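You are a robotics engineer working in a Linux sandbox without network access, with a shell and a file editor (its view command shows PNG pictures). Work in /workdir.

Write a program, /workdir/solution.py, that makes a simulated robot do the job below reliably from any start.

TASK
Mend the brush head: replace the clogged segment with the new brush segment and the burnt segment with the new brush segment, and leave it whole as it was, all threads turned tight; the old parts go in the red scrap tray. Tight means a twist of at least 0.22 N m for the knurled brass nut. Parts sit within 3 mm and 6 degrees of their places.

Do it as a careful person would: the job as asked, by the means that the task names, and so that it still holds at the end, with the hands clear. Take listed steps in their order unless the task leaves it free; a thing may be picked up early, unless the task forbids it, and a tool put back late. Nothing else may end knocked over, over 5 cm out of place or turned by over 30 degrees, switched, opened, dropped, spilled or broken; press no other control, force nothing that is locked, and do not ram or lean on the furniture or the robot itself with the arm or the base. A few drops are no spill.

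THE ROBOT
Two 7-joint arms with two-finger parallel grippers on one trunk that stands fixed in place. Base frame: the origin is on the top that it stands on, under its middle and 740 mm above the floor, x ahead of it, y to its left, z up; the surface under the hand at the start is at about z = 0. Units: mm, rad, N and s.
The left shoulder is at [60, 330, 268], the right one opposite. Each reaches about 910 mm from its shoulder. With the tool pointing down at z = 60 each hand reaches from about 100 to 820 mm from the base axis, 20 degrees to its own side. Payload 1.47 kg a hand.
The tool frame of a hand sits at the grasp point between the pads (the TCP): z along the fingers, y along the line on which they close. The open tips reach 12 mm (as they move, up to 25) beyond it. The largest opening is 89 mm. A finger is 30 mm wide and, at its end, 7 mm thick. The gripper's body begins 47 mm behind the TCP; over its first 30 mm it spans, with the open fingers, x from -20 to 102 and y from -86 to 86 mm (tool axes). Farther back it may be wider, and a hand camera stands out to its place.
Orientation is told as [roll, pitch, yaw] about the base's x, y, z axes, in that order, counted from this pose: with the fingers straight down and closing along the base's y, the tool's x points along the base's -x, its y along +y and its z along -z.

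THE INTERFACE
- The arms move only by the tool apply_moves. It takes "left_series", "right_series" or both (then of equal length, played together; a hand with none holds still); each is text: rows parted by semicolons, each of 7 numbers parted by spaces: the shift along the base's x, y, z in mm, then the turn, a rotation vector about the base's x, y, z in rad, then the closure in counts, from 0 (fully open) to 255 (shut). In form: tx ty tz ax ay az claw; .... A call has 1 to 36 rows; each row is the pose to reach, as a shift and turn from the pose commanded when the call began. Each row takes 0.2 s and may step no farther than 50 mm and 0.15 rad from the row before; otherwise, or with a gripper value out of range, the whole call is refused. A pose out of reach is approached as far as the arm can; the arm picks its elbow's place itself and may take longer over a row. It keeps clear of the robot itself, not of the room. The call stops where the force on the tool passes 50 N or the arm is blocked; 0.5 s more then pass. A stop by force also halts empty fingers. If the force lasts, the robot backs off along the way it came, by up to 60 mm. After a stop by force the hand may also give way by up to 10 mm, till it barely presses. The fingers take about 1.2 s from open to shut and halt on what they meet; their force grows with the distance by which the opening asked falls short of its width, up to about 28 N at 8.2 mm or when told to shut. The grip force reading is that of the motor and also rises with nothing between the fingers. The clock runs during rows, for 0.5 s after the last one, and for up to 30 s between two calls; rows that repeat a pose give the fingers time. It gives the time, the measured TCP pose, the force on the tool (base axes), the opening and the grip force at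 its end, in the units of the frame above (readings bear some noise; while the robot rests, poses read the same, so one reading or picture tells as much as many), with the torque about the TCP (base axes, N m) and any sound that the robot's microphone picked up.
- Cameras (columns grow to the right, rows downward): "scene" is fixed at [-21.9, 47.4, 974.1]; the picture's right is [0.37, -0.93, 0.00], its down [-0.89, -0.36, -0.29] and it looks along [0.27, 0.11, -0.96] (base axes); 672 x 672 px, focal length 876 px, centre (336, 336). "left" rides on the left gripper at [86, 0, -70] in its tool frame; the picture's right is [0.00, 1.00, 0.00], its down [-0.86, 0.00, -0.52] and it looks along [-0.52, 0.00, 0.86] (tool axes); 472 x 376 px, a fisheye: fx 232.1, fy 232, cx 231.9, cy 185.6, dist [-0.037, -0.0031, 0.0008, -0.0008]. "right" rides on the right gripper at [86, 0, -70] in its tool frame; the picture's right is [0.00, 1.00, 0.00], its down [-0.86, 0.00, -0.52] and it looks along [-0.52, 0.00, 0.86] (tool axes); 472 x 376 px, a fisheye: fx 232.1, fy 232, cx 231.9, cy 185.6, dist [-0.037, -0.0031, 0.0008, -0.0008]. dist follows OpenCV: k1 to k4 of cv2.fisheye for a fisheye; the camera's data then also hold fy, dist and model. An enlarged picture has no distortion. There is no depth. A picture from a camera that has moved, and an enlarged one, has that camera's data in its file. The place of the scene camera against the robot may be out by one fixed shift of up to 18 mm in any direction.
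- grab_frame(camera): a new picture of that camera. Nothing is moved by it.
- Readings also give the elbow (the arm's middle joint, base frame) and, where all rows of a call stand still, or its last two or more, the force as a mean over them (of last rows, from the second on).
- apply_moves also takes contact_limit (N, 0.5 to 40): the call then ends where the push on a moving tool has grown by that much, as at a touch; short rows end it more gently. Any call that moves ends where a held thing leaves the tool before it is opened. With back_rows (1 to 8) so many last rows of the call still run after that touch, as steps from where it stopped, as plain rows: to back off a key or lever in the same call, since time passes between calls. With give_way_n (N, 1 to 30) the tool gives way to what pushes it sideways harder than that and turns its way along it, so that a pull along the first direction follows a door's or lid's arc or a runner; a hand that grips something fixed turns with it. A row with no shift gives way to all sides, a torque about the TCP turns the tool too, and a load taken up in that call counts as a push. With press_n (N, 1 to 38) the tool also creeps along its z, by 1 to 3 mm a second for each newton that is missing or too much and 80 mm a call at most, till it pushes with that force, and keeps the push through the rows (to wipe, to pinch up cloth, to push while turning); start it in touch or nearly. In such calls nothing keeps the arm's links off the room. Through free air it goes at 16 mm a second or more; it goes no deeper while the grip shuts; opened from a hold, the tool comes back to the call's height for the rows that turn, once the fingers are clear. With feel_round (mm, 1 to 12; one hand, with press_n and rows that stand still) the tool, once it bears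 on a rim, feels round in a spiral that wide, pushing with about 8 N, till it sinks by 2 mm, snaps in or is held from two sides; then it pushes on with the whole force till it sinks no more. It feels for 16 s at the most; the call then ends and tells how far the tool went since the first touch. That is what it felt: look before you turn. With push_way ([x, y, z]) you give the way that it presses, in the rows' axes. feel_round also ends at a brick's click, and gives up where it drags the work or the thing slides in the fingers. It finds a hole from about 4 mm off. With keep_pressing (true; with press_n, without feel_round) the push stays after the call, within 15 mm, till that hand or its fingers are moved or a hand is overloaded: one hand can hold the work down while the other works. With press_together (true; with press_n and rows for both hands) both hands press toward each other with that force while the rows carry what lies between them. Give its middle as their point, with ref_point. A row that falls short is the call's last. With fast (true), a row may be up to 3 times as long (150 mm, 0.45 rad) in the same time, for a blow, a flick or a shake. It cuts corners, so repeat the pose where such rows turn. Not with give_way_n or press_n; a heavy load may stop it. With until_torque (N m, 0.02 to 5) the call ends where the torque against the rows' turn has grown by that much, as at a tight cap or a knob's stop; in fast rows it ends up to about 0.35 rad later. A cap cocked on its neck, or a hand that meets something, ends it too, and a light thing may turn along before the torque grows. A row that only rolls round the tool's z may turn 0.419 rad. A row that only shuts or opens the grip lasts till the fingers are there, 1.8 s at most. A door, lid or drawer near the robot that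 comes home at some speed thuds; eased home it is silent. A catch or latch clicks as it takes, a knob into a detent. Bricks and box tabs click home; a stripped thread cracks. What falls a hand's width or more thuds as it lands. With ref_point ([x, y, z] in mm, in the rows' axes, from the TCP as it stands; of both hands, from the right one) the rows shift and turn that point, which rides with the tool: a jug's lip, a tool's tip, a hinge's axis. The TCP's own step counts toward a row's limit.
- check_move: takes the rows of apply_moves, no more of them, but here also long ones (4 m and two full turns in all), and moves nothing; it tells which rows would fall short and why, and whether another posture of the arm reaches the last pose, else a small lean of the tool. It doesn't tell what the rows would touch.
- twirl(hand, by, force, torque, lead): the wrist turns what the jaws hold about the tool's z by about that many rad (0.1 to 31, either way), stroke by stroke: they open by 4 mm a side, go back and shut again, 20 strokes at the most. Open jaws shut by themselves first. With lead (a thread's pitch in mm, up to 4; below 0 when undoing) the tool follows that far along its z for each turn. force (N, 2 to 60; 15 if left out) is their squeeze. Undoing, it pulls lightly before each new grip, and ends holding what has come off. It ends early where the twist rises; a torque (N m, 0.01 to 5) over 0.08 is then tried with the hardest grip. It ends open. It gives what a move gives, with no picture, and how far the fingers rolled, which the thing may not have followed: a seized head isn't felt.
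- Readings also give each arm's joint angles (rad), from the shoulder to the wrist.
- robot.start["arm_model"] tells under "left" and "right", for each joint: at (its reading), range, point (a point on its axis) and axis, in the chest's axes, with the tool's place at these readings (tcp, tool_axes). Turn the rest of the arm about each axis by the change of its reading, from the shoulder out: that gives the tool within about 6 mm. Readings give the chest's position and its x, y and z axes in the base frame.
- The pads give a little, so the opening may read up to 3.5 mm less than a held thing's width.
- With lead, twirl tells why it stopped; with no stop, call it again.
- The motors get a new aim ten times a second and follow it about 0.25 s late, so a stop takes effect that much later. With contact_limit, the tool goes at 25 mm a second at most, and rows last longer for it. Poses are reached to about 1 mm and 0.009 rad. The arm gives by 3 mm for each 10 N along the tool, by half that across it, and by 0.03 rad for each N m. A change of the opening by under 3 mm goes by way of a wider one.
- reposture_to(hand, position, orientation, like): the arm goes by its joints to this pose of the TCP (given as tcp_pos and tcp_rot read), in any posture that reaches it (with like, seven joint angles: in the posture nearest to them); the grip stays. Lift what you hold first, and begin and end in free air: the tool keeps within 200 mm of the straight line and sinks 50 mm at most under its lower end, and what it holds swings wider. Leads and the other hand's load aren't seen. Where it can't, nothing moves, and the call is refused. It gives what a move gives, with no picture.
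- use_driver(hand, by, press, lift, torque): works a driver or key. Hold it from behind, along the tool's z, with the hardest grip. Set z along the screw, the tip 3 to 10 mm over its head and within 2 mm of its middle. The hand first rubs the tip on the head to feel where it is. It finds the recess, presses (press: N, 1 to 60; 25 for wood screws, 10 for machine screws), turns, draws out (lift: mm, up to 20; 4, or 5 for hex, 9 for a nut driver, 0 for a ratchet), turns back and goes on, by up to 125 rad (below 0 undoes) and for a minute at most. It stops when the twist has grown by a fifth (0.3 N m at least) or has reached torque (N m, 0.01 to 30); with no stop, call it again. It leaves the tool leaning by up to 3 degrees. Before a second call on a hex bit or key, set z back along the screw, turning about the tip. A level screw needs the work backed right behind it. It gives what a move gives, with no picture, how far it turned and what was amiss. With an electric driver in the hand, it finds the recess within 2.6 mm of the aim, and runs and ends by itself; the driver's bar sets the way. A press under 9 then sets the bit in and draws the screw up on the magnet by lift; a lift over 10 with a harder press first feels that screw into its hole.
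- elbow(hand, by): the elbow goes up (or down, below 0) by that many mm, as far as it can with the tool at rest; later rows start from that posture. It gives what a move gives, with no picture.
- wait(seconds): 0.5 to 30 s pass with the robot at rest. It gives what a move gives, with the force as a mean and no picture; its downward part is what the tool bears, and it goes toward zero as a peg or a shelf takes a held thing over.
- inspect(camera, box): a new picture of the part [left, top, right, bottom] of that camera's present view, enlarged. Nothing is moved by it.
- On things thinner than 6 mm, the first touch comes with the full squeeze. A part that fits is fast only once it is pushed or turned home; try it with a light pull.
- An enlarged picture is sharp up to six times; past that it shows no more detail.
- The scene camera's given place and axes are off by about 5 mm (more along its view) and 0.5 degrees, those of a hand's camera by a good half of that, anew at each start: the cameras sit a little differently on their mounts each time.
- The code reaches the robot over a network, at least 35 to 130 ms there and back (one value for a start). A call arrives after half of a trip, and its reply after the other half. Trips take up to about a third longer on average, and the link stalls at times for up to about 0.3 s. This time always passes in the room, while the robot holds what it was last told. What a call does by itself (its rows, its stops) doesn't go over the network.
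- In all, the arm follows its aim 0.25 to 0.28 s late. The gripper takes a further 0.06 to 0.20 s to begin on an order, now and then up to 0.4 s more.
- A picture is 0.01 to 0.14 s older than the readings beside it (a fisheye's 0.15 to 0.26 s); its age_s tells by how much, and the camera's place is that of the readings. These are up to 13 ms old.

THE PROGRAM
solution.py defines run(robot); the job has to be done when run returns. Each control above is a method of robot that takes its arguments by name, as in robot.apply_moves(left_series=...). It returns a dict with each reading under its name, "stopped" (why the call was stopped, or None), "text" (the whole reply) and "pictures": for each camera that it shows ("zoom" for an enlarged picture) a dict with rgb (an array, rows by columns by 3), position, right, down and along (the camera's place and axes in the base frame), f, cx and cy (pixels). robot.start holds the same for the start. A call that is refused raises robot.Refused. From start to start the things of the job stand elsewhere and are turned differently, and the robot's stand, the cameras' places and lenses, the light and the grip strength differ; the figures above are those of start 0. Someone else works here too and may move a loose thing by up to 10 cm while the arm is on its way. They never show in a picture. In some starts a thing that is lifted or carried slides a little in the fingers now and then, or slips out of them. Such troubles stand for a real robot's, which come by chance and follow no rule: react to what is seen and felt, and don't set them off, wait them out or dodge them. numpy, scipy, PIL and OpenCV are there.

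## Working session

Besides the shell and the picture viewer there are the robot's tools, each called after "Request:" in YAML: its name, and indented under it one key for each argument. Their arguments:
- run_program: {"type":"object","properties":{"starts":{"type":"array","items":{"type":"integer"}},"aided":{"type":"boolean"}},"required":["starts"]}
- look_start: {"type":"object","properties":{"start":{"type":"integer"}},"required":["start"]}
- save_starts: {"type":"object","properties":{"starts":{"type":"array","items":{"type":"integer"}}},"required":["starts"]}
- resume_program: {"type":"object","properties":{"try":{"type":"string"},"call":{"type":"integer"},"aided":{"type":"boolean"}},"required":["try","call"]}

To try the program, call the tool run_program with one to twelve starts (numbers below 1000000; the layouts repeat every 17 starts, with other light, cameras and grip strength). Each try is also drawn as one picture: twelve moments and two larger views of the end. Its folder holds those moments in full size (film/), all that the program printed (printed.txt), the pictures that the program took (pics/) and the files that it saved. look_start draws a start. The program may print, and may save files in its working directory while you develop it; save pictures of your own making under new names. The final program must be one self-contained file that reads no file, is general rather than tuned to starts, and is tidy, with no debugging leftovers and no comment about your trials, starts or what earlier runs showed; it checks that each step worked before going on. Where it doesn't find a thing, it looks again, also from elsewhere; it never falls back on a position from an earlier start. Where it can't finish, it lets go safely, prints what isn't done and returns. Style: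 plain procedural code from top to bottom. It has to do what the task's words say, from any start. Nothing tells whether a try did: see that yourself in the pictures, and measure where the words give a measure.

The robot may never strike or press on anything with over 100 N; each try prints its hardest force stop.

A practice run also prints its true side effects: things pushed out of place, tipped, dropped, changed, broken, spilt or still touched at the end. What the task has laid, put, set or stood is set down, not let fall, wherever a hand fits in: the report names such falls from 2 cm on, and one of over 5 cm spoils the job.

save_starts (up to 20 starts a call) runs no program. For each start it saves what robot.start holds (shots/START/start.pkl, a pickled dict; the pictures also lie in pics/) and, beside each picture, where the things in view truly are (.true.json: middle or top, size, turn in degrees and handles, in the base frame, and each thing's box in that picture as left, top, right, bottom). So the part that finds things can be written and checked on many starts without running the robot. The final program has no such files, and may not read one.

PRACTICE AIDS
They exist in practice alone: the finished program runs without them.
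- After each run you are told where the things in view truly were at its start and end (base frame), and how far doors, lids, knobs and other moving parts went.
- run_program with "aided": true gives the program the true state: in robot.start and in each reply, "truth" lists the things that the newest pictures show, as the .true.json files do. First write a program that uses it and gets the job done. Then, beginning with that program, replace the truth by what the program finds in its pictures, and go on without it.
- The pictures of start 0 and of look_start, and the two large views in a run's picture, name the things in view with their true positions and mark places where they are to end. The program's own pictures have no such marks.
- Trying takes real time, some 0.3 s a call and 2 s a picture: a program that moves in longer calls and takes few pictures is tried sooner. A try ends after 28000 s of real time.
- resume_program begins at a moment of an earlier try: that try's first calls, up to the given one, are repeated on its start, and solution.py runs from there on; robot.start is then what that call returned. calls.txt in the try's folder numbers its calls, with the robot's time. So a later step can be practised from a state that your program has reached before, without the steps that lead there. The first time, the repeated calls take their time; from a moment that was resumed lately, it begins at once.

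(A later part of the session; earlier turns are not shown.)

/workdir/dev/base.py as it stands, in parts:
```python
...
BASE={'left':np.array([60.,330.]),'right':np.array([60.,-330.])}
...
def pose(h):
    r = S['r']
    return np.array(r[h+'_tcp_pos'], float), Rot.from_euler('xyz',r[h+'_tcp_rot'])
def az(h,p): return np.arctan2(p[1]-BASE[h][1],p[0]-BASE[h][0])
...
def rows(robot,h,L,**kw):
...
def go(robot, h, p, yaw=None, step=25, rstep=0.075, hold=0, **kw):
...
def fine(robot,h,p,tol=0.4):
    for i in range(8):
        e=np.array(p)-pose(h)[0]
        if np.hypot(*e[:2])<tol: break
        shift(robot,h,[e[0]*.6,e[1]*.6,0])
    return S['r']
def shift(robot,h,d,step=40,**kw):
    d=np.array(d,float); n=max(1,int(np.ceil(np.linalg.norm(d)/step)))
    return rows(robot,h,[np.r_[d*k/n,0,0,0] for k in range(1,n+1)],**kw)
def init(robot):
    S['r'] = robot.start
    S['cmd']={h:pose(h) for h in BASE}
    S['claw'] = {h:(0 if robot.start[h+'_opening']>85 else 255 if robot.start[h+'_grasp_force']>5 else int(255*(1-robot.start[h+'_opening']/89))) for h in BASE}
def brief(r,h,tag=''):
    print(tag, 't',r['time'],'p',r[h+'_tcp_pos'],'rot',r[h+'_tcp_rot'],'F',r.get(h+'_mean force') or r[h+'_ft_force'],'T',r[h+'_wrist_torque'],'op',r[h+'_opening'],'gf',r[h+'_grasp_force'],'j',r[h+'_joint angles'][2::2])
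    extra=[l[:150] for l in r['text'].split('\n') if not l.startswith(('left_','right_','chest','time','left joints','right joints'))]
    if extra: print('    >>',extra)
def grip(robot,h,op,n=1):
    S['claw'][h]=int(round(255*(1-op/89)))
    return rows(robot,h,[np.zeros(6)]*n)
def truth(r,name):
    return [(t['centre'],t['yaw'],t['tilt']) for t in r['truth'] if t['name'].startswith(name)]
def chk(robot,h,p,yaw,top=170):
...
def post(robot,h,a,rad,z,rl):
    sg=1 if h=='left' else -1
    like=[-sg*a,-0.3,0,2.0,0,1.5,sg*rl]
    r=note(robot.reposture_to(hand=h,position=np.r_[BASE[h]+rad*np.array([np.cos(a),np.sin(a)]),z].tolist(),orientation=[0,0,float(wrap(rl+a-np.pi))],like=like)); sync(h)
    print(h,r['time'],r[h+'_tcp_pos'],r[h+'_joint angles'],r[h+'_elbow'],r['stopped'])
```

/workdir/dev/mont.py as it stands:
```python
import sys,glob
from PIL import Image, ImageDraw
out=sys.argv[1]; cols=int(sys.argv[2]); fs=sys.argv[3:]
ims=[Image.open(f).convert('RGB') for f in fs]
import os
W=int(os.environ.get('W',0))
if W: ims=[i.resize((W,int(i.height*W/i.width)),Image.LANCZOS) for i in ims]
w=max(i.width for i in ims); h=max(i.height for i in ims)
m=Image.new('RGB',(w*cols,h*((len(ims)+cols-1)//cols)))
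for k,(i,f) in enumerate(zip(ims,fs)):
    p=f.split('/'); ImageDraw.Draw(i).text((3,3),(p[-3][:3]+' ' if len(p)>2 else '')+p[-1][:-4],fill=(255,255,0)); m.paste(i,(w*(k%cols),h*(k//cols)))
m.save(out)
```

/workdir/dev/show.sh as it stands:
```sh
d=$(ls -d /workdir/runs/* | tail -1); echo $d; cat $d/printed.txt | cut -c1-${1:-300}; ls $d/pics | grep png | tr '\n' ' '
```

Request:
run_program:
  starts: [0]
  aided: true

```text
start 0: the program ran to its end; ended at 23 s after 39 calls; force stops 0; side effects: none; picture: runs/012_start0/film.png
truly, at the start (base frame, mm): brush segment middle [142.0, 244.0, 26.0], turned -51.0 degrees; brush segment middle [317.0, 220.0, 72.0], turned -30.0 degrees; brush segment middle [317.0, 280.0, 72.0], turned 30.0 degrees; brush segment middle [265.0, 310.0, 72.0], turned 90.0 degrees; brush segment middle [300.0, 116.0, 26.0], turned 34.0 degrees; brush segment middle [213.0, 220.0, 72.0], turned -150.0 degrees; clamp disc middle [265.0, 250.0, 63.0], turned -90.0 degrees; steel washer middle [265.0, 250.0, 76.0], turned -90.0 degrees; knurled brass nut middle [265.0, 250.0, 88.0], turned -90.0 degrees; clogged segment middle [265.0, 190.0, 72.0], turned -90.0 degrees; burnt segment middle [213.0, 280.0, 72.0], turned 150.0 degrees; red scrap tray top [283.0, 413.0, 4.0], turned -107.0 degrees; leaflet middle [498.0, 189.0, 133.0], turned -89.0 degrees; thread paste tin middle [535.0, -220.0, 35.0], turned -95.0 degrees; scrap tray middle [283.0, 413.0, 18.0], turned -107.0 degrees
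truly, at the end (base frame, mm): brush segment middle [142.0, 244.0, 26.0], turned -51.0 degrees; brush segment middle [317.0, 220.0, 72.0], turned -30.0 degrees; brush segment middle [317.0, 280.0, 72.0], turned 30.0 degrees; brush segment middle [265.0, 310.0, 72.0], turned 90.0 degrees; brush segment middle [300.0, 116.0, 26.0], turned 34.0 degrees; brush segment middle [213.0, 220.0, 72.0], turned -150.0 degrees; clamp disc middle [265.0, 250.0, 63.0], turned -90.0 degrees; knurled brass nut middle [265.0, 250.0, 88.0], turned -90.0 degrees; clogged segment middle [265.0, 190.0, 72.0], turned -90.0 degrees; burnt segment middle [213.0, 280.0, 72.0], turned 150.0 degrees; red scrap tray top [283.0, 413.0, 4.0], turned -107.0 degrees; leaflet middle [498.0, 189.0, 133.0], turned -89.0 degrees
 349.5] [1.222, -0.262, -0.017, 1.963, -0.007, 1.442, 0.009] [53.2, -354.8, 564.7] None
right [146. 239.  42.] -51 0.8 row 2, 3, 4, 5 (row 2: the arm would meet the other arm; short by 13.0 mm and 0.052 rad; no clear pos
right [146. 239.  42.] 129 -2.3 row 2, 3, 4, 5 (row 2: the arm would meet the other arm; short by 13.0 mm and 0.105 rad; no clear pos
right [146. 239.  42.] 39 2.4 row 2, 3, 4, 5 (row 2: the arm would meet the other arm; short by 13.0 mm and 0.122 rad; no clear pos
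right [146. 239.  42.] -141 -0.7 row 2, 3, 4, 5 (row 2: the arm would meet the other arm; short by 13.0 mm and 0.017 rad; no clear pos
right [121. 205.  42.] 98 -2.9 row 3, 4, 5 (row 3: the arm would meet the other arm; short by 63.0 mm and 0.646 rad; another posture
right [121. 205.  42.] -82 0.3 row 3, 4, 5 (row 3: the arm would meet the other arm; short by 63.0 mm and 0.14 rad; no clear posture
right [121. 205.  42.] 8 1.8 row 3, 4, 5 (row 3: the arm would meet the other arm; short by 63.0 mm and 0.506 rad; no clear postur
right [121. 205.  42.] -172 -1.3 row 3, 4, 5 (row 3: the arm would meet the other arm; short by 63.0 mm and 0.262 rad; no clear postur
right [208. 283.  88.] 150 -1.9 row 3, 4, 5 (row 3: the arm would meet the other arm; short by 41.0 mm and 0.227 rad; no clear postur
right [208. 283.  88.] -30 1.3 row 3, 4, 5 (row 3: the arm would meet the other arm; short by 62.0 mm and 0.297 rad; no clear postur
right [150. 121.  42.] 171 -1.5 every row is in reach
right [150. 121.  42.] -9 1.6 every row is in reach
right [265. 250. 107.] 0 1.9 every row is in reach
right [265. 250. 107.] 120 -2.3 every row is in reach
right [265. 250. 107.] 180 -1.2 every row is in reach
right [265. 250. 107.] -90 0.3 every row is in reach
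left 20.7 [-218.7, 358.1, 449.7] [-2.686, -0.585, -0.209, 1.906, -0.112, 1.808, 0.154] [160.8, 267.3, 542.8] None
right [146. 239.  42.] -51 0.8 row 2, 3, 4, 5 (row 2: the arm would meet the other arm; short by 36.0 mm and 0.14 rad; no clear post
right [146. 239.  42.] 129 -2.3 row 2, 3, 4, 5 (row 2: the arm would meet the other arm; short by 35.0 mm and 0.262 rad; no clear pos
left 22.8 [-127.4, 537.4, 450.5] [-2.323, -0.564, 0.009, 1.904, 0.007, 1.801, -0.012] [133.8, 247.6, 543.2] None
right [146. 239.  42.] -51 0.8 row 3, 4, 5 (row 3: the arm would meet the other arm; short by 51.0 mm and 0.209 rad; no clear postur
right [146. 239.  42.] 129 -2.3 row 3, 4, 5 (row 3: the arm would meet the other arm; short by 31.0 mm and 0.227 rad; no clear postur
```

```bash
cd /workdir; bash dev/show.sh 330 | head -16; P=$(ls -d runs/* | tail -1)/pics; python3 dev/mont.py pics/a.png 1 $(ls $P/*.png | tail -1)
```

```text
/workdir/runs/012_start0
left 9.6 [327.5, 412.6, 449.5] [-0.276, -0.567, -0.014, 1.911, -0.009, 1.794, 0.009] [-48.1, 300.3, 542.7] None
left [283. 413.  46.] 0 2.8 every row is in reach
left [283. 413.  46.] 90 -1.9 every row is in reach
left [283. 413.  46.] 180 -0.4 every row is in reach
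left [283. 413.  46.] -90 1.2 every row is in reach
left [245. 380.  46.] 180 -0.3 every row is in reach
left [245. 380.  46.] -90 1.3 every row is in reach
left [265. 184.  88.] 90 -1.0 every row is in reach
left [265. 184.  88.] -90 2.2 every row is in reach
left [300. 116.  42.] 90 -0.8 every row is in reach
left [300. 116.  42.] 180 0.7 every row is in reach
left 12.5 [78.8, 608.9, 449.6] [-1.482, -0.567, -0.014, 1.911, -0.005, 1.796, 0.007] [49.6, 218.3, 542.3] None
left 14.6 [-200.6, 431.2, 450.4] [-2.67, -0.569, -0.059, 1.908, -0.031, 1.798, 0.042] [159.6, 276.5, 538.8] None
right 18.4 [205.3, 42.9, 349.5] [1.222, -0.262, -0.017, 1.963, -0.007, 1.442, 0.009] [53.2, -354.8, 564.7] None
right [146. 239.  42.] -51 0.8 row 2, 3, 4, 5 (row 2: the arm would meet the other arm; short by 13.0 mm and 0.052 rad; no clear pos
```

View /workdir/pics/a.png

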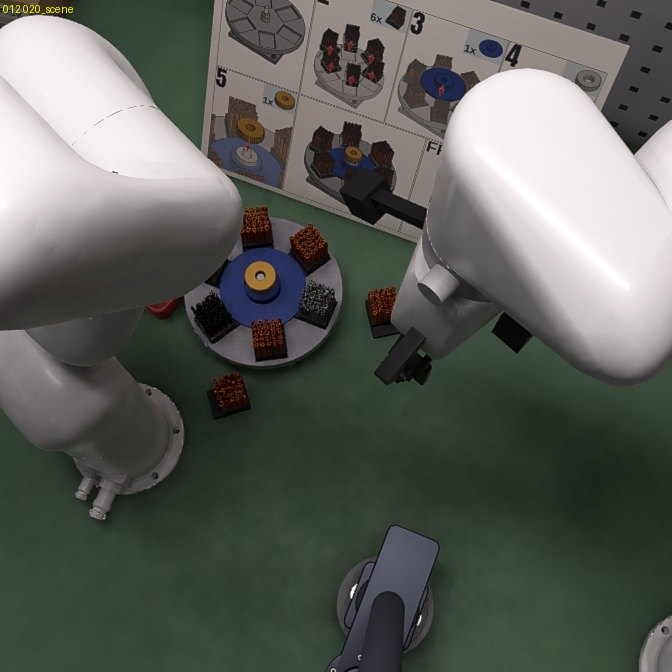

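```bash
cd /workdir; cat dev/base.py > solution.py; cat >> solution.py <<'E'
def run(robot):
    init(robot)
    for h in BASE:
        p=pose(h)[0]; a=az(h,p)
        r=go(robot,h,np.r_[BASE[h]+280*np.array([np.cos(a),np.sin(a)]),450],0)
    post(robot,'left',0.3,280,450,0)
    post(robot,'left',1.2,300,450,0)
    post(robot,'right',1.2,400,350,0)
    for a,rad in ((1.8,480),(2.3,480),(2.77,480),(3.0,480),(2.77,420)):
        post(robot,'left',a,rad,400,0)
        for y in (-51,129): r=chk(robot,'right',[146,239,42],np.radians(y),150)
        for y in (98,-82): chk(robot,'right',[121,205,42],np.radians(y),150)
        for y in (150,-30): chk(robot,'right',[208,283,88],np.radians(y),150)
        if a==2.77: robot.grab_frame(camera='left')
E
```

```text
(no output)
```

Request:
run_program:
  starts: [0]
  aided: true

```text
start 0: the program ran to its end; ended at 27 s after 42 calls; force stops 0; side effects: none; picture: runs/013_start0/film.png
truly, at the start (base frame, mm): brush segment middle [142.0, 244.0, 26.0], turned -51.0 degrees; brush segment middle [317.0, 220.0, 72.0], turned -30.0 degrees; brush segment middle [317.0, 280.0, 72.0], turned 30.0 degrees; brush segment middle [265.0, 310.0, 72.0], turned 90.0 degrees; brush segment middle [300.0, 116.0, 26.0], turned 34.0 degrees; brush segment middle [213.0, 220.0, 72.0], turned -150.0 degrees; clamp disc middle [265.0, 250.0, 63.0], turned -90.0 degrees; steel washer middle [265.0, 250.0, 76.0], turned -90.0 degrees; knurled brass nut middle [265.0, 250.0, 88.0], turned -90.0 degrees; clogged segment middle [265.0, 190.0, 72.0], turned -90.0 degrees; burnt segment middle [213.0, 280.0, 72.0], turned 150.0 degrees; red scrap tray top [283.0, 413.0, 4.0], turned -107.0 degrees; leaflet middle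 [498.0, 189.0, 133.0], turned -89.0 degrees; thread paste tin middle [535.0, -220.0, 35.0], turned -95.0 degrees; scrap tray middle [283.0, 413.0, 18.0], turned -107.0 degrees
truly, at the end (base frame, mm): brush segment middle [142.0, 244.0, 26.0], turned -51.0 degrees; brush segment middle [317.0, 220.0, 72.0], turned -30.0 degrees; brush segment middle [317.0, 280.0, 72.0], turned 30.0 degrees; brush segment middle [265.0, 310.0, 72.0], turned 90.0 degrees; brush segment middle [300.0, 116.0, 26.0], turned 34.0 degrees; brush segment middle [213.0, 220.0, 72.0], turned -150.0 degrees; clamp disc middle [265.0, 250.0, 63.0], turned -90.0 degrees; knurled brass nut middle [265.0, 250.0, 88.0], turned -90.0 degrees; clogged segment middle [265.0, 190.0, 72.0], turned -90.0 degrees; burnt segment middle [213.0, 280.0, 72.0], turned 150.0 degrees; red scrap tray top [283.0, 413.0, 4.0], turned -107.0 degrees; leaflet middle [498.0, 189.0, 133.0], turned -89.0 degrees
88.] 150 -1.9 row 4, 5 (row 4: the arm would meet the other arm; short by 17.0 mm and 0.087 rad; another posture of
right [208. 283.  88.] -30 1.3 row 3, 4, 5 (row 3: the arm would meet the other arm; short by 14.0 mm and 0.07 rad; no clear posture
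left 22.2 [-387.1, 504.6, 399.6] [-2.546, 0.038, -0.232, 1.504, 0.01, 1.597, -0.003] [2.8, 353.9, 557.6] None
right [146. 239.  42.] -51 0.8 row 3, 4, 5 (row 3: the arm would meet the other arm; short by 6.0 mm and 0.017 rad; no clear posture
right [146. 239.  42.] 129 -2.3 row 4, 5 (row 4: the arm would meet the other arm; short by 9.0 mm and 0.07 rad; another posture of t
right [121. 205.  42.] 98 -2.9 every row is in reach
right [121. 205.  42.] -82 0.3 row 4, 5 (row 4: the arm would meet the other arm; short by 41.0 mm and 0.087 rad; no clear posture r
right [208. 283.  88.] 150 -1.9 every row is in reach
right [208. 283.  88.] -30 1.3 row 4, 5 (row 4: the arm would meet the other arm; short by 48.0 mm and 0.227 rad; no clear posture r
left 23.7 [-415.1, 397.8, 399.7] [-2.63, 0.04, -0.382, 1.503, 0.016, 1.6, -0.014] [-0.2, 340.2, 555.2] None
right [146. 239.  42.] -51 0.8 row 3, 4, 5 (row 3: the arm would meet the other arm; short by 6.0 mm and 0.017 rad; no clear posture
right [146. 239.  42.] 129 -2.3 row 4, 5 (row 4: the arm would meet the other arm; short by 9.0 mm and 0.07 rad; another posture of t
right [121. 205.  42.] 98 -2.9 every row is in reach
right [121. 205.  42.] -82 0.3 row 4, 5 (row 4: the arm would meet the other arm; short by 44.0 mm and 0.087 rad; no clear posture r
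right [208. 283.  88.] 150 -1.9 every row is in reach
right [208. 283.  88.] -30 1.3 row 4, 5 (row 4: the arm would meet the other arm; short by 51.0 mm and 0.227 rad; no clear posture r
left 26.1 [-332.5, 481.8, 400.0] [-2.684, -0.166, -0.079, 1.726, -0.009, 1.581, 0.009] [55.2, 327.7, 568.4] None
right [146. 239.  42.] -51 0.8 row 3, 4, 5 (row 3: the arm would meet the other arm; short by 7.0 mm and 0.035 rad; no clear posture
right [146. 239.  42.] 129 -2.3 row 4, 5 (row 4: the arm would meet the other arm; short by 12.0 mm and 0.087 rad; another posture of
right [121. 205.  42.] 98 -2.9 every row is in reach
right [121. 205.  42.] -82 0.3 row 4, 5 (row 4: the arm would meet the other arm; short by 45.0 mm and 0.087 rad; no clear posture r
right [208. 283.  88.] 150 -1.9 every row is in reach
right [208. 283.  88.] -30 1.3 row 4, 5 (row 4: the arm would meet the other arm; short by 59.0 mm and 0.279 rad; no clear posture r
```

```bash
cd /workdir; bash dev/show.sh 130 | head -26
```

```text
/workdir/runs/013_start0
left 9.6 [327.4, 412.7, 450.2] [-0.278, -0.567, -0.014, 1.909, -0.009, 1.796, 0.007] [-48.1, 300.3, 542.7] None
left 11.6 [168.2, 609.4, 450.3] [-1.237, -0.503, 0.024, 1.864, 0.009, 1.78, -0.012] [30.6, 241.3, 549.3] None
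right 15.3 [204.9, 42.8, 349.6] [1.246, -0.262, -0.038, 1.963, -0.01, 1.443, 0.009] [53.1, -354.3, 565.1] None
left 16.7 [-50.0, 797.8, 399.6] [-1.679, 0.044, -0.126, 1.497, 0.005, 1.604, -0.005] [45.6, 392.6, 560.5] None
right [146. 239.  42.] -51 0.8 row 3, 4, 5 (row 3: the arm would meet the other arm; short by 12.0 mm and 0.052 rad; no clear post
right [146. 239.  42.] 129 -2.3 row 4, 5 (row 4: the arm would meet the other arm; short by 17.0 mm and 0.122 rad; another posture
right [121. 205.  42.] 98 -2.9 every row is in reach
right [121. 205.  42.] -82 0.3 row 4, 5 (row 4: the arm would meet the other arm; short by 57.0 mm and 0.122 rad; no clear posture
right [208. 283.  88.] 150 -1.9 row 4, 5 (row 4: the arm would meet the other arm; short by 30.0 mm and 0.157 rad; no clear postur
right [208. 283.  88.] -30 1.3 row 3, 4, 5 (row 3: the arm would meet the other arm; short by 31.0 mm and 0.14 rad; no clear postu
left 19.3 [-258.7, 689.3, 399.9] [-1.888, 0.045, -0.422, 1.497, 0.016, 1.604, -0.01] [19.9, 382.1, 561.7] None
right [146. 239.  42.] -51 0.8 row 3, 4, 5 (row 3: the arm would meet the other arm; short by 6.0 mm and 0.017 rad; no clear postu
right [146. 239.  42.] 129 -2.3 row 4, 5 (row 4: the arm would meet the other arm; short by 9.0 mm and 0.07 rad; another posture o
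right [121. 205.  42.] 98 -2.9 every row is in reach
right [121. 205.  42.] -82 0.3 row 4, 5 (row 4: the arm would meet the other arm; short by 49.0 mm and 0.105 rad; no clear posture
right [208. 283.  88.] 150 -1.9 row 4, 5 (row 4: the arm would meet the other arm; short by 17.0 mm and 0.087 rad; another posture
right [208. 283.  88.] -30 1.3 row 3, 4, 5 (row 3: the arm would meet the other arm; short by 14.0 mm and 0.07 rad; no clear postu
left 22.2 [-387.1, 504.6, 399.6] [-2.546, 0.038, -0.232, 1.504, 0.01, 1.597, -0.003] [2.8, 353.9, 557.6] None
right [146. 239.  42.] -51 0.8 row 3, 4, 5 (row 3: the arm would meet the other arm; short by 6.0 mm and 0.017 rad; no clear postu
right [146. 239.  42.] 129 -2.3 row 4, 5 (row 4: the arm would meet the other arm; short by 9.0 mm and 0.07 rad; another posture o
right [121. 205.  42.] 98 -2.9 every row is in reach
right [121. 205.  42.] -82 0.3 row 4, 5 (row 4: the arm would meet the other arm; short by 41.0 mm and 0.087 rad; no clear posture
right [208. 283.  88.] 150 -1.9 every row is in reach
right [208. 283.  88.] -30 1.3 row 4, 5 (row 4: the arm would meet the other arm; short by 48.0 mm and 0.227 rad; no clear posture
left 23.7 [-415.1, 397.8, 399.7] [-2.63, 0.04, -0.382, 1.503, 0.016, 1.6, -0.014] [-0.2, 340.2, 555.2] None
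```

```bash
cd /workdir
cat dev/base.py > solution.py; cat >> solution.py <<'E'
def turn(robot,h,a,n,dz=0,**kw):
    return rows(robot,h,[np.r_[0,0,dz*k/n,0,0,a*k/n] for k in range(1,n+1)],**kw)
def run(robot):
    init(robot)
    h='left'
    C=np.array([364.3,60.2,0]); Z=np.array([0,0,1.])
    z=111.5
    for s in range(5):
        r=grip(robot,h,44,1)
        r=go(robot,h,C+z*Z,-0.73-np.pi-2.6,rstep=0.075); r=fine(robot,h,C)
        r=grip(robot,h,0,2)
        if s<3:
            r=turn(robot,h,2.6,10,1.5*2.6/6.283,until_torque=0.2); r=turn(robot,h,2.6,10,1.5*2.6/6.283,until_torque=0.2); brief(r,h); z+=1.5*5.2/6.283
        else:
            for i in range(13):
                r=turn(robot,h,0.4,4,1.5*.4/6.283,until_torque=0.2); print(r[h+'_tcp_pos'],r[h+'_tcp_rot'][2],r[h+'_ft_force'],r[h+'_wrist_torque'],r['stopped'] and 'STOP')
                if r['stopped']: break
            z+=1.5*5.2/6.283
        if s>1: print(truth(robot.grab_frame(camera='left'),'knurl'))
        if r['stopped']: break
    r=shift(robot,h,[0,0,6],step=1,contact_limit=6); brief(r,h)
    print(truth(robot.grab_frame(camera='left'),'knurl'))
E
```

```text
(no output)
```

Request:
resume_program:
  try: "004_start6"
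  call: 16
  aided: true

```text
start 6: the program ran to its end; ended at 267 s after 77 calls; force stops 0; side effects: br nut is still touched; picture: runs/014_start6/film.png
truly, at the start (base frame, mm): brush segment middle [274.0, -38.0, 26.0], turned -159.0 degrees; brush segment middle [380.0, 2.0, 72.0], turned -75.0 degrees; brush segment middle [422.0, 45.0, 72.0], turned -15.0 degrees; brush segment middle [406.0, 103.0, 72.0], turned 45.0 degrees; brush segment middle [216.0, -95.0, 26.0], turned 103.0 degrees; brush segment middle [306.0, 76.0, 72.0], turned 165.0 degrees; clamp disc middle [364.0, 60.0, 63.0], turned -135.0 degrees; steel washer middle [364.0, 60.0, 76.0], turned -135.0 degrees; knurled brass nut middle [364.0, 60.0, 88.0], turned -135.0 degrees; clogged segment middle [322.0, 18.0, 72.0], turned -135.0 degrees; burnt segment middle [349.0, 118.0, 72.0], turned 105.0 degrees; red scrap tray top [534.0, 202.0, 4.0], turned -135.0 degrees; leaflet middle [534.0, -127.0, 133.0], turned -135.0 degrees; scrap tray middle [534.0, 202.0, 18.0], turned -135.0 degrees
truly, at the end (base frame, mm): brush segment middle [274.0, -38.0, 26.0], turned -159.0 degrees; brush segment middle [380.0, 2.0, 72.0], turned -75.0 degrees; brush segment middle [422.0, 45.0, 72.0], turned -15.0 degrees; brush segment middle [406.0, 103.0, 72.0], turned 45.0 degrees; brush segment middle [216.0, -95.0, 26.0], turned 103.0 degrees; brush segment middle [306.0, 75.0, 72.0], turned 165.0 degrees; clamp disc middle [364.0, 60.0, 63.0], turned -134.0 degrees; steel washer middle [364.0, 60.0, 76.0], turned -134.0 degrees; knurled brass nut middle [364.0, 60.0, 103.0], turned -88.0 degrees; clogged segment middle [322.0, 17.0, 72.0], turned -135.0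 degrees; burnt segment middle [349.0, 118.0, 72.0], turned 105.0 degrees; red scrap tray top [534.0, 202.0, 4.0], turned -135.0 degrees; leaflet middle [534.0, -127.0, 133.0], turned -135.0 degrees; scrap tray middle [534.0, 202.0, 18.0], turned -135.0 degrees; thread paste tin middle [223.0, -463.0, 35.0], turned -140.0 degrees
[364.2, 59.7, 113.0] rot [-0.004, 0.0, -1.267] F [-1.9, -2.5, 0.6] T [0.02, 0.01, -0.06] op 34.1 gf 27.5 j [0.264, 0.016, 2.587]
 t 159.4 p [364.4, 60.0, 113.7] rot [-0.001, -0.002, -1.266] F [-0.3, -0.3, 0.2] T [-0.02, -0.01, -0.01] op 33.5 gf 28.2 j [0.319, 0.019, 2.588]
 t 186.6 p [364.4, 60.0, 114.4] rot [0.0, -0.003, -1.269] F [1.4, -2.5, -1.1] T [-0.03, 0.0, -0.05] op 33.7 gf 27.8 j [0.361, 0.021, 2.583]
[([364.0, 60.0, 96.0], 38.0, 0)]
[364.1, 60.1, 115.8] 0.213 [0.3, -0.9, 1.0] [0.13, -0.01, -0.01] None
[364.1, 60.1, 115.9] 0.616 [0.2, -0.6, 0.1] [0.01, 0.0, -0.05] None
[364.1, 60.2, 116.0] 1.016 [-0.8, 0.5, 0.0] [-0.03, -0.01, -0.05] None
[364.1, 60.2, 116.1] 1.412 [-0.1, 1.6, 0.4] [-0.01, 0.0, -0.04] None
[364.1, 60.3, 116.0] 1.815 [0.1, -0.2, -0.3] [-0.01, -0.01, 0.02] None
[364.1, 60.3, 116.0] 2.211 [-0.4, 0.4, -0.2] [0.02, -0.01, 0.01] None
[364.1, 60.2, 116.1] 2.614 [0.4, 0.0, 0.4] [0.02, 0.02, -0.02] None
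[364.1, 60.2, 116.2] 3.011 [-1.6, -2.7, -0.3] [0.02, 0.01, -0.05] None
[364.9, 60.3, 116.4] -2.866 [-1.0, -0.3, 2.8] [0.02, 0.05, 0.01] None
[364.8, 60.4, 116.3] -2.469 [0.5, -0.3, 0.9] [-0.03, -0.03, -0.03] None
[363.9, 60.5, 116.7] -2.072 [0.6, -1.4, -0.5] [-0.06, -0.03, 0.01] None
[364.5, 60.4, 116.4] -1.669 [0.4, 0.3, 0.6] [-0.03, 0.02, 0.02] None
[364.3, 59.9, 116.4] -1.271 [-0.6, 0.4, 0.1] [-0.01, 0.02, 0.0] None
[([364.0, 60.0, 97.0], -26.0, 0)]
[364.1, 59.8, 116.6] 0.214 [0.6, 1.7, -0.3] [0.01, 0.03, -0.02] None
[364.3, 59.9, 116.7] 0.618 [-0.7, -0.2, -0.2] [-0.03, -0.01, 0.03] None
[364.2, 59.8, 116.7] 1.012 [-0.2, 0.7, -0.3] [0.0, 0.0, 0.0] None
[364.3, 59.6, 117.1] 1.414 [0.1, 1.0, -1.4] [0.01, 0.01, 0.0] None
[364.7, 59.7, 116.7] 1.815 [-0.1, -0.4, -0.3] [-0.01, 0.01, -0.01] None
[363.7, 60.1, 117.1] 2.215 [0.2, -0.3, -0.8] [0.01, -0.04, 0.01] None
[364.5, 59.7, 116.4] 2.615 [-0.2, 0.1, 0.2] [0.04, 0.02, 0.0] None
[364.6, 60.4, 116.5] 3.016 [-0.9, -1.6, -0.1] [-0.06, -0.01, -0.02] None
[364.7, 60.3, 116.8] -2.871 [-0.3, 0.0, 1.0] [0.0, -0.02, 0.0] None
[364.7, 60.1, 117.0] -2.47 [-1.9, 1.8, 0.7] [0.02, 0.04, 0.03] None
[364.6, 60.4, 116.9] -2.068 [0.5, 0.2, 0.6] [-0.01, 0.02, 0.01] None
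[364.4, 60.6, 116.9] -1.669 [0.2, -0.4, 0.1] [0.0, -0.01, 0.03] None
[363.9, 60.6, 116.6] -1.269 [0.4, -1.1, -0.6] [0.03, -0.04, 0.0] None
[([364.0, 60.0, 97.0], -88.0, 0)]
 t 266.9 p [364.5, 60.2, 123.0] rot [-0.002, 0.0, -1.271] F [0.8, 0.4, -1.2] T [0.01, -0.03, -0.04] op 32.7 gf 28.3 j [0.403, 0.033, 2.569]
[([364.0, 60.0, 103.0], -88.0, 0)]
```

```bash
cd /workdir; bash dev/show.sh 170 | head -8
```

```text
/workdir/runs/014_start6
 t 131.2 p [364.2, 59.7, 113.0] rot [-0.004, 0.0, -1.267] F [-1.9, -2.5, 0.6] T [0.02, 0.01, -0.06] op 34.1 gf 27.5 j [0.264, 0.016, 2.587]
 t 159.4 p [364.4, 60.0, 113.7] rot [-0.001, -0.002, -1.266] F [-0.3, -0.3, 0.2] T [-0.02, -0.01, -0.01] op 33.5 gf 28.2 j [0.319, 0.019, 2.588]
 t 186.6 p [364.4, 60.0, 114.4] rot [0.0, -0.003, -1.269] F [1.4, -2.5, -1.1] T [-0.03, 0.0, -0.05] op 33.7 gf 27.8 j [0.361, 0.021, 2.583]
[([364.0, 60.0, 96.0], 38.0, 0)]
[364.1, 60.1, 115.8] 0.213 [0.3, -0.9, 1.0] [0.13, -0.01, -0.01] None
[364.1, 60.1, 115.9] 0.616 [0.2, -0.6, 0.1] [0.01, 0.0, -0.05] None
[364.1, 60.2, 116.0] 1.016 [-0.8, 0.5, 0.0] [-0.03, -0.01, -0.05] None
```

```bash
cd /workdir; cat > dev/motion.py <<'E'
import numpy as np
import cv2
from scipy.spatial.transform import Rotation

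# ---------------------------------------------------------------- the robot
SHOULDER = {"left": np.array([60.0, 330.0]), "right": np.array([60.0, -330.0])}
OTHER = {"left": "right", "right": "left"}
MIRROR = {"left": 1.0, "right": -1.0}
TOOL_DOWN = np.diag([-1.0, 1.0, -1.0])
FULL_OPENING = 89.0
NEAR_REACH, FAR_REACH = 215.0, 695.0
UP = np.array([0.0, 0.0, 1.0])

state = {}


class Trouble(Exception):
    """A step did not work."""


def wrap(angle):
    return (angle + np.pi) % (2 * np.pi) - np.pi


def unit(angle):
    return np.array([np.cos(angle), np.sin(angle)])


def turn_of(angles):
    return Rotation.from_euler("xyz", angles).as_matrix()


def at(xy, z, yaw=0.0, pitch=0.0, roll=0.0):
    """A pose as [x, y, z, roll, pitch, yaw]."""
    return np.array([xy[0], xy[1], z, roll, pitch, yaw], float)


def reading(hand, name):
    return np.array(state["reply"][f"{hand}_{name}"], float)


def measured(hand):
    return np.r_[reading(hand, "tcp_pos"), reading(hand, "tcp_rot")]


def bearing(hand, xy):
    x, y = np.asarray(xy[:2]) - SHOULDER[hand]
    return np.arctan2(y, x)


def span(hand, xy):
    return np.linalg.norm(np.asarray(xy[:2]) - SHOULDER[hand])


def wrist(hand, pose):
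    """The last joint's angle at a pose; 0 has the camera facing away from the shoulder."""
    return wrap(pose[5] - bearing(hand, pose) + np.pi)


def rows_text(hand, poses):
    origin = state["aim"][hand]
    rows = []
    for pose in poses:
        turn = Rotation.from_matrix(turn_of(pose[3:]) @ turn_of(origin[3:]).T).as_rotvec()
        numbers = " ".join(f"{v:.4f}" for v in np.r_[pose[:3] - origin[:3], turn])
        rows.append(f"{numbers} {state['claw'][hand]}")
    return {f"{hand}_series": "; ".join(rows)}


def play(hand, poses, **options):
    """Send the hand through the poses; returns why it stopped early, or None."""
    while len(poses):
        origin = state["aim"][hand]
        count = 1
        while count < min(36, len(poses)) and abs(poses[count][5] - poses[0][5]) < 2.6:
            count += 1
        batch, poses = poses[:count], poses[count:]
        reply = state["robot"].apply_moves(**rows_text(hand, batch), **options)
        state["reply"] = reply
        state["aim"][hand] = np.array(batch[-1])
        if reply["stopped"] and "contact_limit" in options:
            line = batch[-1][:3] - origin[:3]
            done = (measured(hand)[:3] - origin[:3]) @ line / max(line @ line, 1e-9)
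            state["aim"][hand][:3] = origin[:3] + done * line
        elif reply["stopped"] or "press_n" in options or "out of reach" in reply["text"]:
            state["aim"][hand] = measured(hand)
        if reply["stopped"]:
            return reply["stopped"]
        if "out of reach" in reply["text"]:
            return "out of reach: " + reply["text"].split("out of reach")[1].split("\n")[0]
    return None


def path(hand, start, goal, shares):
    """Poses between two poses, round the arm's own foot and within the wrist's range."""
    joint = MIRROR[hand] * reading(hand, "joint angles")[6]
    now = joint + wrap(wrist(hand, state["aim"][hand]) - joint)
    first = now if start is state["aim"][hand] else wrist(hand, start)
    last = wrist(hand, goal)
    if abs(last) > 2.9 and abs(wrap(last - first)) < 0.5:
        last = first + wrap(last - first)
    change = goal - start
    change[5] = last - first + wrap(bearing(hand, goal) - bearing(hand, start))
    nearest = min(span(hand, start), span(hand, goal), 300.0)
    poses = []
    for share in shares:
        pose = start + share * change
        pose[:2] = SHOULDER[hand] + unit(bearing(hand, pose)) * max(span(hand, pose), nearest)
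        poses.append(pose)
    return poses


def move(hand, goal, step=22.0):
    """An eased move through free air."""
    start = state["aim"][hand]
    change = path(hand, start, goal, [1.0])[0] - start
    count = 3 + int(max(np.linalg.norm(change[:3]) / step, np.linalg.norm(change[3:]) / 0.075))
    s = np.arange(1, count + 1) / count
    stop = play(hand, path(hand, start, goal, s ** 3 * (10 - 15 * s + 6 * s * s)))
    if stop:
        raise Trouble(f"the {hand} hand was stopped on its way: {stop}")


def move_z(hand, z, step=22.0):
    move(hand, np.r_[state["aim"][hand][:2], z, state["aim"][hand][3:]], step)


def settle(hand, xy, tolerance=0.4):
    """Nudge the hand until it reads the place asked for."""
    for _ in range(8):
        error = np.asarray(xy[:2]) - measured(hand)[:2]
        if np.linalg.norm(error) < tolerance:
            break
        play(hand, [state["aim"][hand] + np.r_[0.6 * error, 0, 0, 0, 0]])


def feel(hand, z, limit=4.0, step=2.0):
    """Go straight up or down to z; True if a touch ended the move."""
    start = state["aim"][hand]
    count = 1 + int(abs(z - start[2]) / step)
    poses = [np.r_[start[:2], h, start[3:]] for h in np.linspace(start[2], z, count + 1)[1:]]
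    return bool(play(hand, poses, contact_limit=limit))


def jaws(hand, opening):
    state["claw"][hand] = int(round(255 * (1 - opening / FULL_OPENING)))
    play(hand, [state["aim"][hand]] * 2)


def reachable(hand, goals):
    """Whether the arm can go through these poses, one after the other."""
    poses, start = [], state["aim"][hand]
    for goal in goals:
        poses += path(hand, start, goal, np.linspace(0, 1, 5 if poses else 9)[1:])
        start = poses[-1]
    origin = state["aim"][hand]
    rows = []
    for pose in poses:
        spin = pose[5] - origin[5]
        turn = Rotation.from_matrix(turn_of(pose[3:]) @ turn_of(origin[3:]).T).as_rotvec()
        rows.append(" ".join(f"{v:.4f}" for v in np.r_[pose[:3] - origin[:3], turn]) + f" {state['claw'][hand]}")
    reply = state["robot"].check_move(**{f"{hand}_series": "; ".join(rows)})
    state["why"] = reply["text"]
    return "fall short" not in reply["text"]


def swing(hand, direction, radius, z, joint=0.0):
    """Go by the joints to a pose with the elbow straight above the arm's line."""
    like = [-MIRROR[hand] * direction, -0.3, 0.0, 1.9, 0.0, 1.6, MIRROR[hand] * joint]
    goal = at(SHOULDER[hand] + radius * unit(direction), z, wrap(joint + direction - np.pi))
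    state["reply"] = state["robot"].reposture_to(
        hand=hand, position=goal[:3].tolist(), orientation=goal[3:].tolist(), like=like)
    state["aim"][hand] = goal
    if state["reply"]["stopped"]:
        state["aim"][hand] = measured(hand)
        raise Trouble(f"the {hand} arm was stopped on its way: {state['reply']['stopped']}")
E
cat > dev/skel.py <<'E'

import pickle, time
def log(*a): print('%.0f'%state['reply']['time'],*a)
def R1(x): return np.round(np.array(x,float),1).tolist()
def snap(hand,tag,box=None,cam=None):
    rb=state['robot']
    r=rb.inspect(camera=cam or hand,box=box) if box else rb.grab_frame(camera=cam or hand)
    pic=list(r['pictures'].values())[0]
    state['n']+=1
    pickle.dump(dict(pic=pic,tag=tag,hand=hand,pose=measured(hand),truth=r['truth'],op=reading(hand,'opening')),open('s%03d_%s.pkl'%(state['n'],tag),'wb'))
    for t in r['truth']:
        if 'centre' in t and t['name']!='brush segment':
            old=state['T'].get(t['name'])
            if old and t['name']!=state.get('held') and np.linalg.norm(np.subtract(old['centre'],t['centre']))>2.5: log('MOVED',t['name'],old['centre'],t['centre'],t['yaw'],t['tilt'])
            state['T'][t['name']]=t
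    return r['truth']
def near(T,name,p):
    c=[t for t in T if t['name']==name]
    return min(c,key=lambda t:np.linalg.norm(np.array(t['centre'][:2])-p[:2])) if c else None
BOX=[132,110,332,310]
def inhand(hand,name,tag):
    p=measured(hand); t=near(snap(hand,tag,BOX),name,p)
    if t is None: log('  HELD?',tag,name,'not seen; op',reading(hand,'opening')); return None
    d=turn_of(p[3:]).T@(np.array(t['centre'])-p[:3])
    log('  held',tag,name[:6],R1(d),'yaw',round(np.degrees(wrap(np.radians(t['yaw'])-p[5]))),'tilt',t['tilt'],'op',reading(hand,'opening'))
    return d
GR={'knurled brass nut':(19,50),'steel washer':(22.8,44),'clamp disc':(23,56)}
def pick(hand,name,xy,yaw):
    dz,op=GR.get(name,(16,50)); seg=name not in GR
    jaws(hand,op)
    for k in range(4):
        move(hand,at(xy,160,yaw))
        t=near(snap(hand,'high',[82,40,382,340]),name,np.array(xy))
        if np.linalg.norm(np.array(t['centre'][:2])-xy)>12: log('SHIFTED',name,R1(xy),t['centre'],t['yaw'],t['tilt'])
        if t['tilt']>10: raise Trouble('tipped')
        xy=np.array(t['centre'][:2])
        if seg: yaw=np.radians(t['yaw']); xy=xy+6*unit(yaw)
        z=t['centre'][2]+dz
        move(hand,at(xy,160,yaw)); move(hand,at(xy,z+50,yaw))
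        t2=near(snap(hand,'pre',[152,100,312,260]),name,np.array(xy))
        if np.linalg.norm(np.subtract(t['centre'],t2['centre']))<1.8: break
        log('SHIFTED late',t['centre'],t2['centre']); move_z(hand,160)
    move(hand,at(xy,z,yaw),8); settle(hand,xy); jaws(hand,0); state['held']=name
    return inhand(hand,name,'gripped')
def check(hand,name,d0,tag):
    d=inhand(hand,name,tag)
    if d is None or np.linalg.norm(d-d0)>2.5: log('SLIP',name,tag)
    if reading(hand,'opening')<15:
        time.sleep(1); T=snap(hand,'lost'); T2=snap(hand,'lostscene',cam='scene'); log('LOST',[ (t['centre'],t['yaw'],t['tilt']) for t in T+T2 if t['name']==name]); raise Trouble('lost')
    return d
def carry(hand,name,d0,xy,yaw,z,rest):
    try:
        move_z(hand,165,12)
    except Trouble as e: log('ERR',e)
    check(hand,name,d0,'lifted')
    try:
        move(hand,at(xy,165,yaw))
        move_z(hand,z)
    except Trouble as e: log('ERR',e)
    d=check(hand,name,d0,'arrived')
    if np.linalg.norm(d-d0)>1.5: xy=xy-(turn_of([0,0,yaw])@(d-d0))[:2]; rest-=(d-d0)[2]
    settle(hand,xy)
    s=feel(hand,rest-6); log('down',name[:6],R1(measured(hand)[:3]),'expected',rest,R1(reading(hand,'ft_force')))
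    if measured(hand)[2]>rest+2: log('HIGH')
    inhand(hand,name,'down')
def leave(hand,op=56):
    jaws(hand,op); move_z(hand,165); snap(hand,'left',[82,40,382,340]); state['held']=None
def stroke(hand,C,z,way,limit,go=True):
    b=bearing(hand,C)+np.pi
    if go:
        jaws(hand,44); move(hand,at(C,z,b-way*2.5)); settle(hand,C); jaws(hand,0)
    s=state['aim'][hand]; a=way*2.5-wrist(hand,s)
    n=int(abs(a)/0.25)+1
    stop=play(hand,[s+np.r_[0,0,1.5/6.283,0,0,1]*a*k/n for k in range(1,n+1)],until_torque=limit)
    return stop, wrist(hand,measured(hand))-wrist(hand,s)
def run(robot):
    state.update(robot=robot,reply=robot.start,claw={'left':0,'right':0},n=0,T={})
    state['aim']={h:measured(h) for h in SHOULDER}
    try: job(robot)
    except Trouble as e: log('TROUBLE',e)
def job(robot):
    for h in SHOULDER:
        b=bearing(h,measured(h))
        move_z(h,measured(h)[2]+40)
        move(h,at(SHOULDER[h]+220*unit(b),540,0))
    T=snap('left','over',cam='scene')+snap('left','over')+snap('right','over')
    nut=state['T']['knurled brass nut']; C=np.array(nut['centre'][:2]); hy=np.radians(nut['yaw'])
    spares=[]
    for t in T:
        if t['name']=='brush segment' and t['centre'][2]<40 and t['centre'] not in [s['centre'] for s in spares]: spares.append(t)
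    hand=min(SHOULDER,key=lambda h:abs(span(h,C)-430)+(h=='right')*50); log(hand,len(spares))
    swing(hand,bearing(hand,C),300,400)
    b=bearing(hand,C)+np.pi
    for dy,z in ((-2.1,150),(0,190),(2.1,150),(0,135)):
        move(hand,at(C,z,b+dy)); snap(hand,'head',[132,60,332,260] if z>140 else [152,110,312,270])
    tray=state['T']['scrap tray']
    obst=[(np.array(s['centre'][:2]),30) for s in spares]+[(np.array(tray['centre'][:2]),100),(np.zeros(2),130)]
    spots={}
    for name in GR:
        best=None
        for a in np.arange(-3.2,0.3,0.1):
          for r in (200,230,260,300):
            p=C+r*unit(hy+a)
            if not 280<span(hand,p)<600 or span(OTHER[hand],p)<200: continue
            if min(np.linalg.norm(p-o)-q for o,q in obst)<75: continue
            if best is None or r<best[0]: best=(r,p)
        spots[name]=best[1]; obst.append((best[1],30))
    z=107; way=1
    move(hand,at(C,135,b-2.5)); jaws(hand,44); move_z(hand,107,8); settle(hand,C); jaws(hand,0)
    s=state['aim'][hand]
    for k in range(8):
        play(hand,[s+[0,0,0,0,0,0.03*(k+1)]]); print(reading(hand,'wrist_torque')[2],end=' ')
    for k in range(12):
        stop,a=stroke(hand,C,z,1,0.3,k>0); z+=1.5*a/6.283
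        if k<5: continue
        if not feel(hand,z+4,6,1): break
        move_z(hand,z)
    log('nut off',k,z); name='knurled brass nut'; state['held']=name
    d0=inhand(hand,name,'gripped'); p=spots[name]; carry(hand,name,d0,p,bearing(hand,p)+np.pi,45,27); leave(hand)
    for name,rest in (('steel washer',26.8),('clamp disc',32)):
        d0=pick(hand,name,C,b); p=spots[name]; carry(hand,name,d0,p,bearing(hand,p)+np.pi,45,rest); leave(hand)
    move(hand,at(C,170,b)); snap(hand,'bare',[132,60,332,260])
    for i,name in enumerate(('clogged segment','burnt segment')):
        a=hy-i*2*np.pi/3; P=C+66*unit(a)
        d0=pick(hand,name,P,a)
        ty=np.radians(state['T']['scrap tray']['yaw']); p=np.array(state['T']['scrap tray']['centre'][:2])+(i-.5)*60*unit(ty)
        carry(hand,name,d0,p,hy+np.pi/2,65,46); leave(hand,50)
        s=spares[i]; name='brush segment'
        d0=pick(hand,name,np.array(s['centre'][:2]),np.radians(s['yaw']))
        carry(hand,name,d0,P,a,98,88); leave(hand,50)
    for name,z,rest in (('clamp disc',127,86),('steel washer',122,98.8),('knurled brass nut',125,116)):
        p=spots[name]; d0=pick(hand,name,p,bearing(hand,p)+np.pi)
        carry(hand,name,d0,C,b+(2.5 if 'nut' in name else 0),z,rest)
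        if 'nut' not in name: leave(hand,56)
    z=state['aim'][hand][2]-1; move_z(hand,z)
    for k in range(12):
        stop,a=stroke(hand,C,z,-1,0.15,k>0); z+=1.5*a/6.283
        log('stroke',round(a,2),R1(reading(hand,'ft_force')),reading(hand,'wrist_torque'),stop and 'stop')
        if stop: break
    s=state['aim'][hand].copy()
    for k in range(12):
        play(hand,[s-[0,0,0,0,0,0.02*(k+1)]]); print(reading(hand,'wrist_torque')[2],end=' ')
        if reading(hand,'wrist_torque')[2]>0.36: break
    leave(hand); log('done',state['T']['knurled brass nut'])
E
cat dev/motion.py dev/skel.py > solution.py
```

```text
(no output)
```

Request:
run_program:
  starts: [6]
  aided: true

```text
start 6: the program crashed; ended at 39 s after 16 calls; force stops 0; side effects: none; picture: runs/015_start6/film.png
truly, at the start (base frame, mm): brush segment middle [274.0, -38.0, 26.0], turned -159.0 degrees; brush segment middle [380.0, 2.0, 72.0], turned -75.0 degrees; brush segment middle [422.0, 45.0, 72.0], turned -15.0 degrees; brush segment middle [406.0, 103.0, 72.0], turned 45.0 degrees; brush segment middle [216.0, -95.0, 26.0], turned 103.0 degrees; brush segment middle [306.0, 76.0, 72.0], turned 165.0 degrees; clamp disc middle [364.0, 60.0, 63.0], turned -135.0 degrees; steel washer middle [364.0, 60.0, 76.0], turned -135.0 degrees; knurled brass nut middle [364.0, 60.0, 88.0], turned -135.0 degrees; clogged segment middle [322.0, 18.0, 72.0], turned -135.0 degrees; burnt segment middle [349.0, 118.0, 72.0], turned 105.0 degrees; red scrap tray top [534.0, 202.0, 4.0], turned -135.0 degrees; leaflet middle [534.0, -127.0, 133.0], turned -135.0 degrees; scrap tray middle [534.0, 202.0, 18.0], turned -135.0 degrees
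truly, at the end (base frame, mm): brush segment middle [274.0, -38.0, 26.0], turned -159.0 degrees; brush segment middle [380.0, 2.0, 72.0], turned -75.0 degrees; brush segment middle [422.0, 45.0, 72.0], turned -15.0 degrees; brush segment middle [406.0, 103.0, 72.0], turned 45.0 degrees; brush segment middle [216.0, -95.0, 26.0], turned 103.0 degrees; brush segment middle [306.0, 76.0, 72.0], turned 165.0 degrees; clamp disc middle [364.0, 60.0, 63.0], turned -135.0 degrees; steel washer middle [364.0, 60.0, 76.0], turned -135.0 degrees; knurled brass nut middle [364.0, 60.0, 88.0], turned -135.0 degrees; clogged segment middle [322.0, 18.0, 72.0], turned -135.0 degrees; burnt segment middle [349.0, 118.0, 72.0], turned 105.0 degrees; red scrap tray top [534.0, 202.0, 4.0], turned -135.0 degrees; leaflet middle [534.0, -127.0, 133.0], turned -135.0 degrees; scrap tray middle [534.0, 202.0, 18.0], turned -135.0 degrees
9 left 2
Traceback (most recent call last):
  File "solution.py", line 255, in run
    try: job(robot)
         ~~~^^^^^^^
  File "solution.py", line 283, in job
    spots[name]=best[1]; obst.append((best[1],30))
                ~~~~^^^
TypeError: 'NoneType' object is not subscriptable
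```

```bash
cd /workdir; bash dev/show.sh 150 | head -50
```

```text
/workdir/runs/015_start6
9 left 2
Traceback (most recent call last):
  File "solution.py", line 255, in run
    try: job(robot)
         ~~~^^^^^^^
  File "solution.py", line 283, in job
    spots[name]=best[1]; obst.append((best[1],30))
                ~~~~^^^
TypeError: 'NoneType' object is not subscriptable
000_left.png 000_right.png 000_scene.png 006_scene.png 007_left.png 008_right.png 012_zoom.png 015_zoom.png 018_zoom.png 021_zoom.png 
```

```bash
cd /workdir; python3 - <<'E'
s=open('dev/skel.py').read()
s=s.replace("for r in (200,230,260,300):","for r in (175,200,230,260,300):").replace("280<span(hand,p)<600","240<span(hand,p)<640").replace("for o,q in obst)<75","for o,q in obst)<60").replace("np.arange(-3.2,0.3,0.1)","np.arange(-3.3,0.4,0.1)")
s=s.replace("bearing(hand,p)+np.pi","away(hand,p,C)")
s=s.replace("def run(robot):","def away(hand,p,C):\n    return max((bearing(hand,p)+np.pi+d for d in (0,-1,1,-2,2)),key=lambda y:min(190,np.linalg.norm(p-100*unit(y)-C)))\ndef run(robot):")
open('dev/skel.py','w').write(s)
E
cat dev/motion.py dev/skel.py > solution.py
```

```text
(no output)
```

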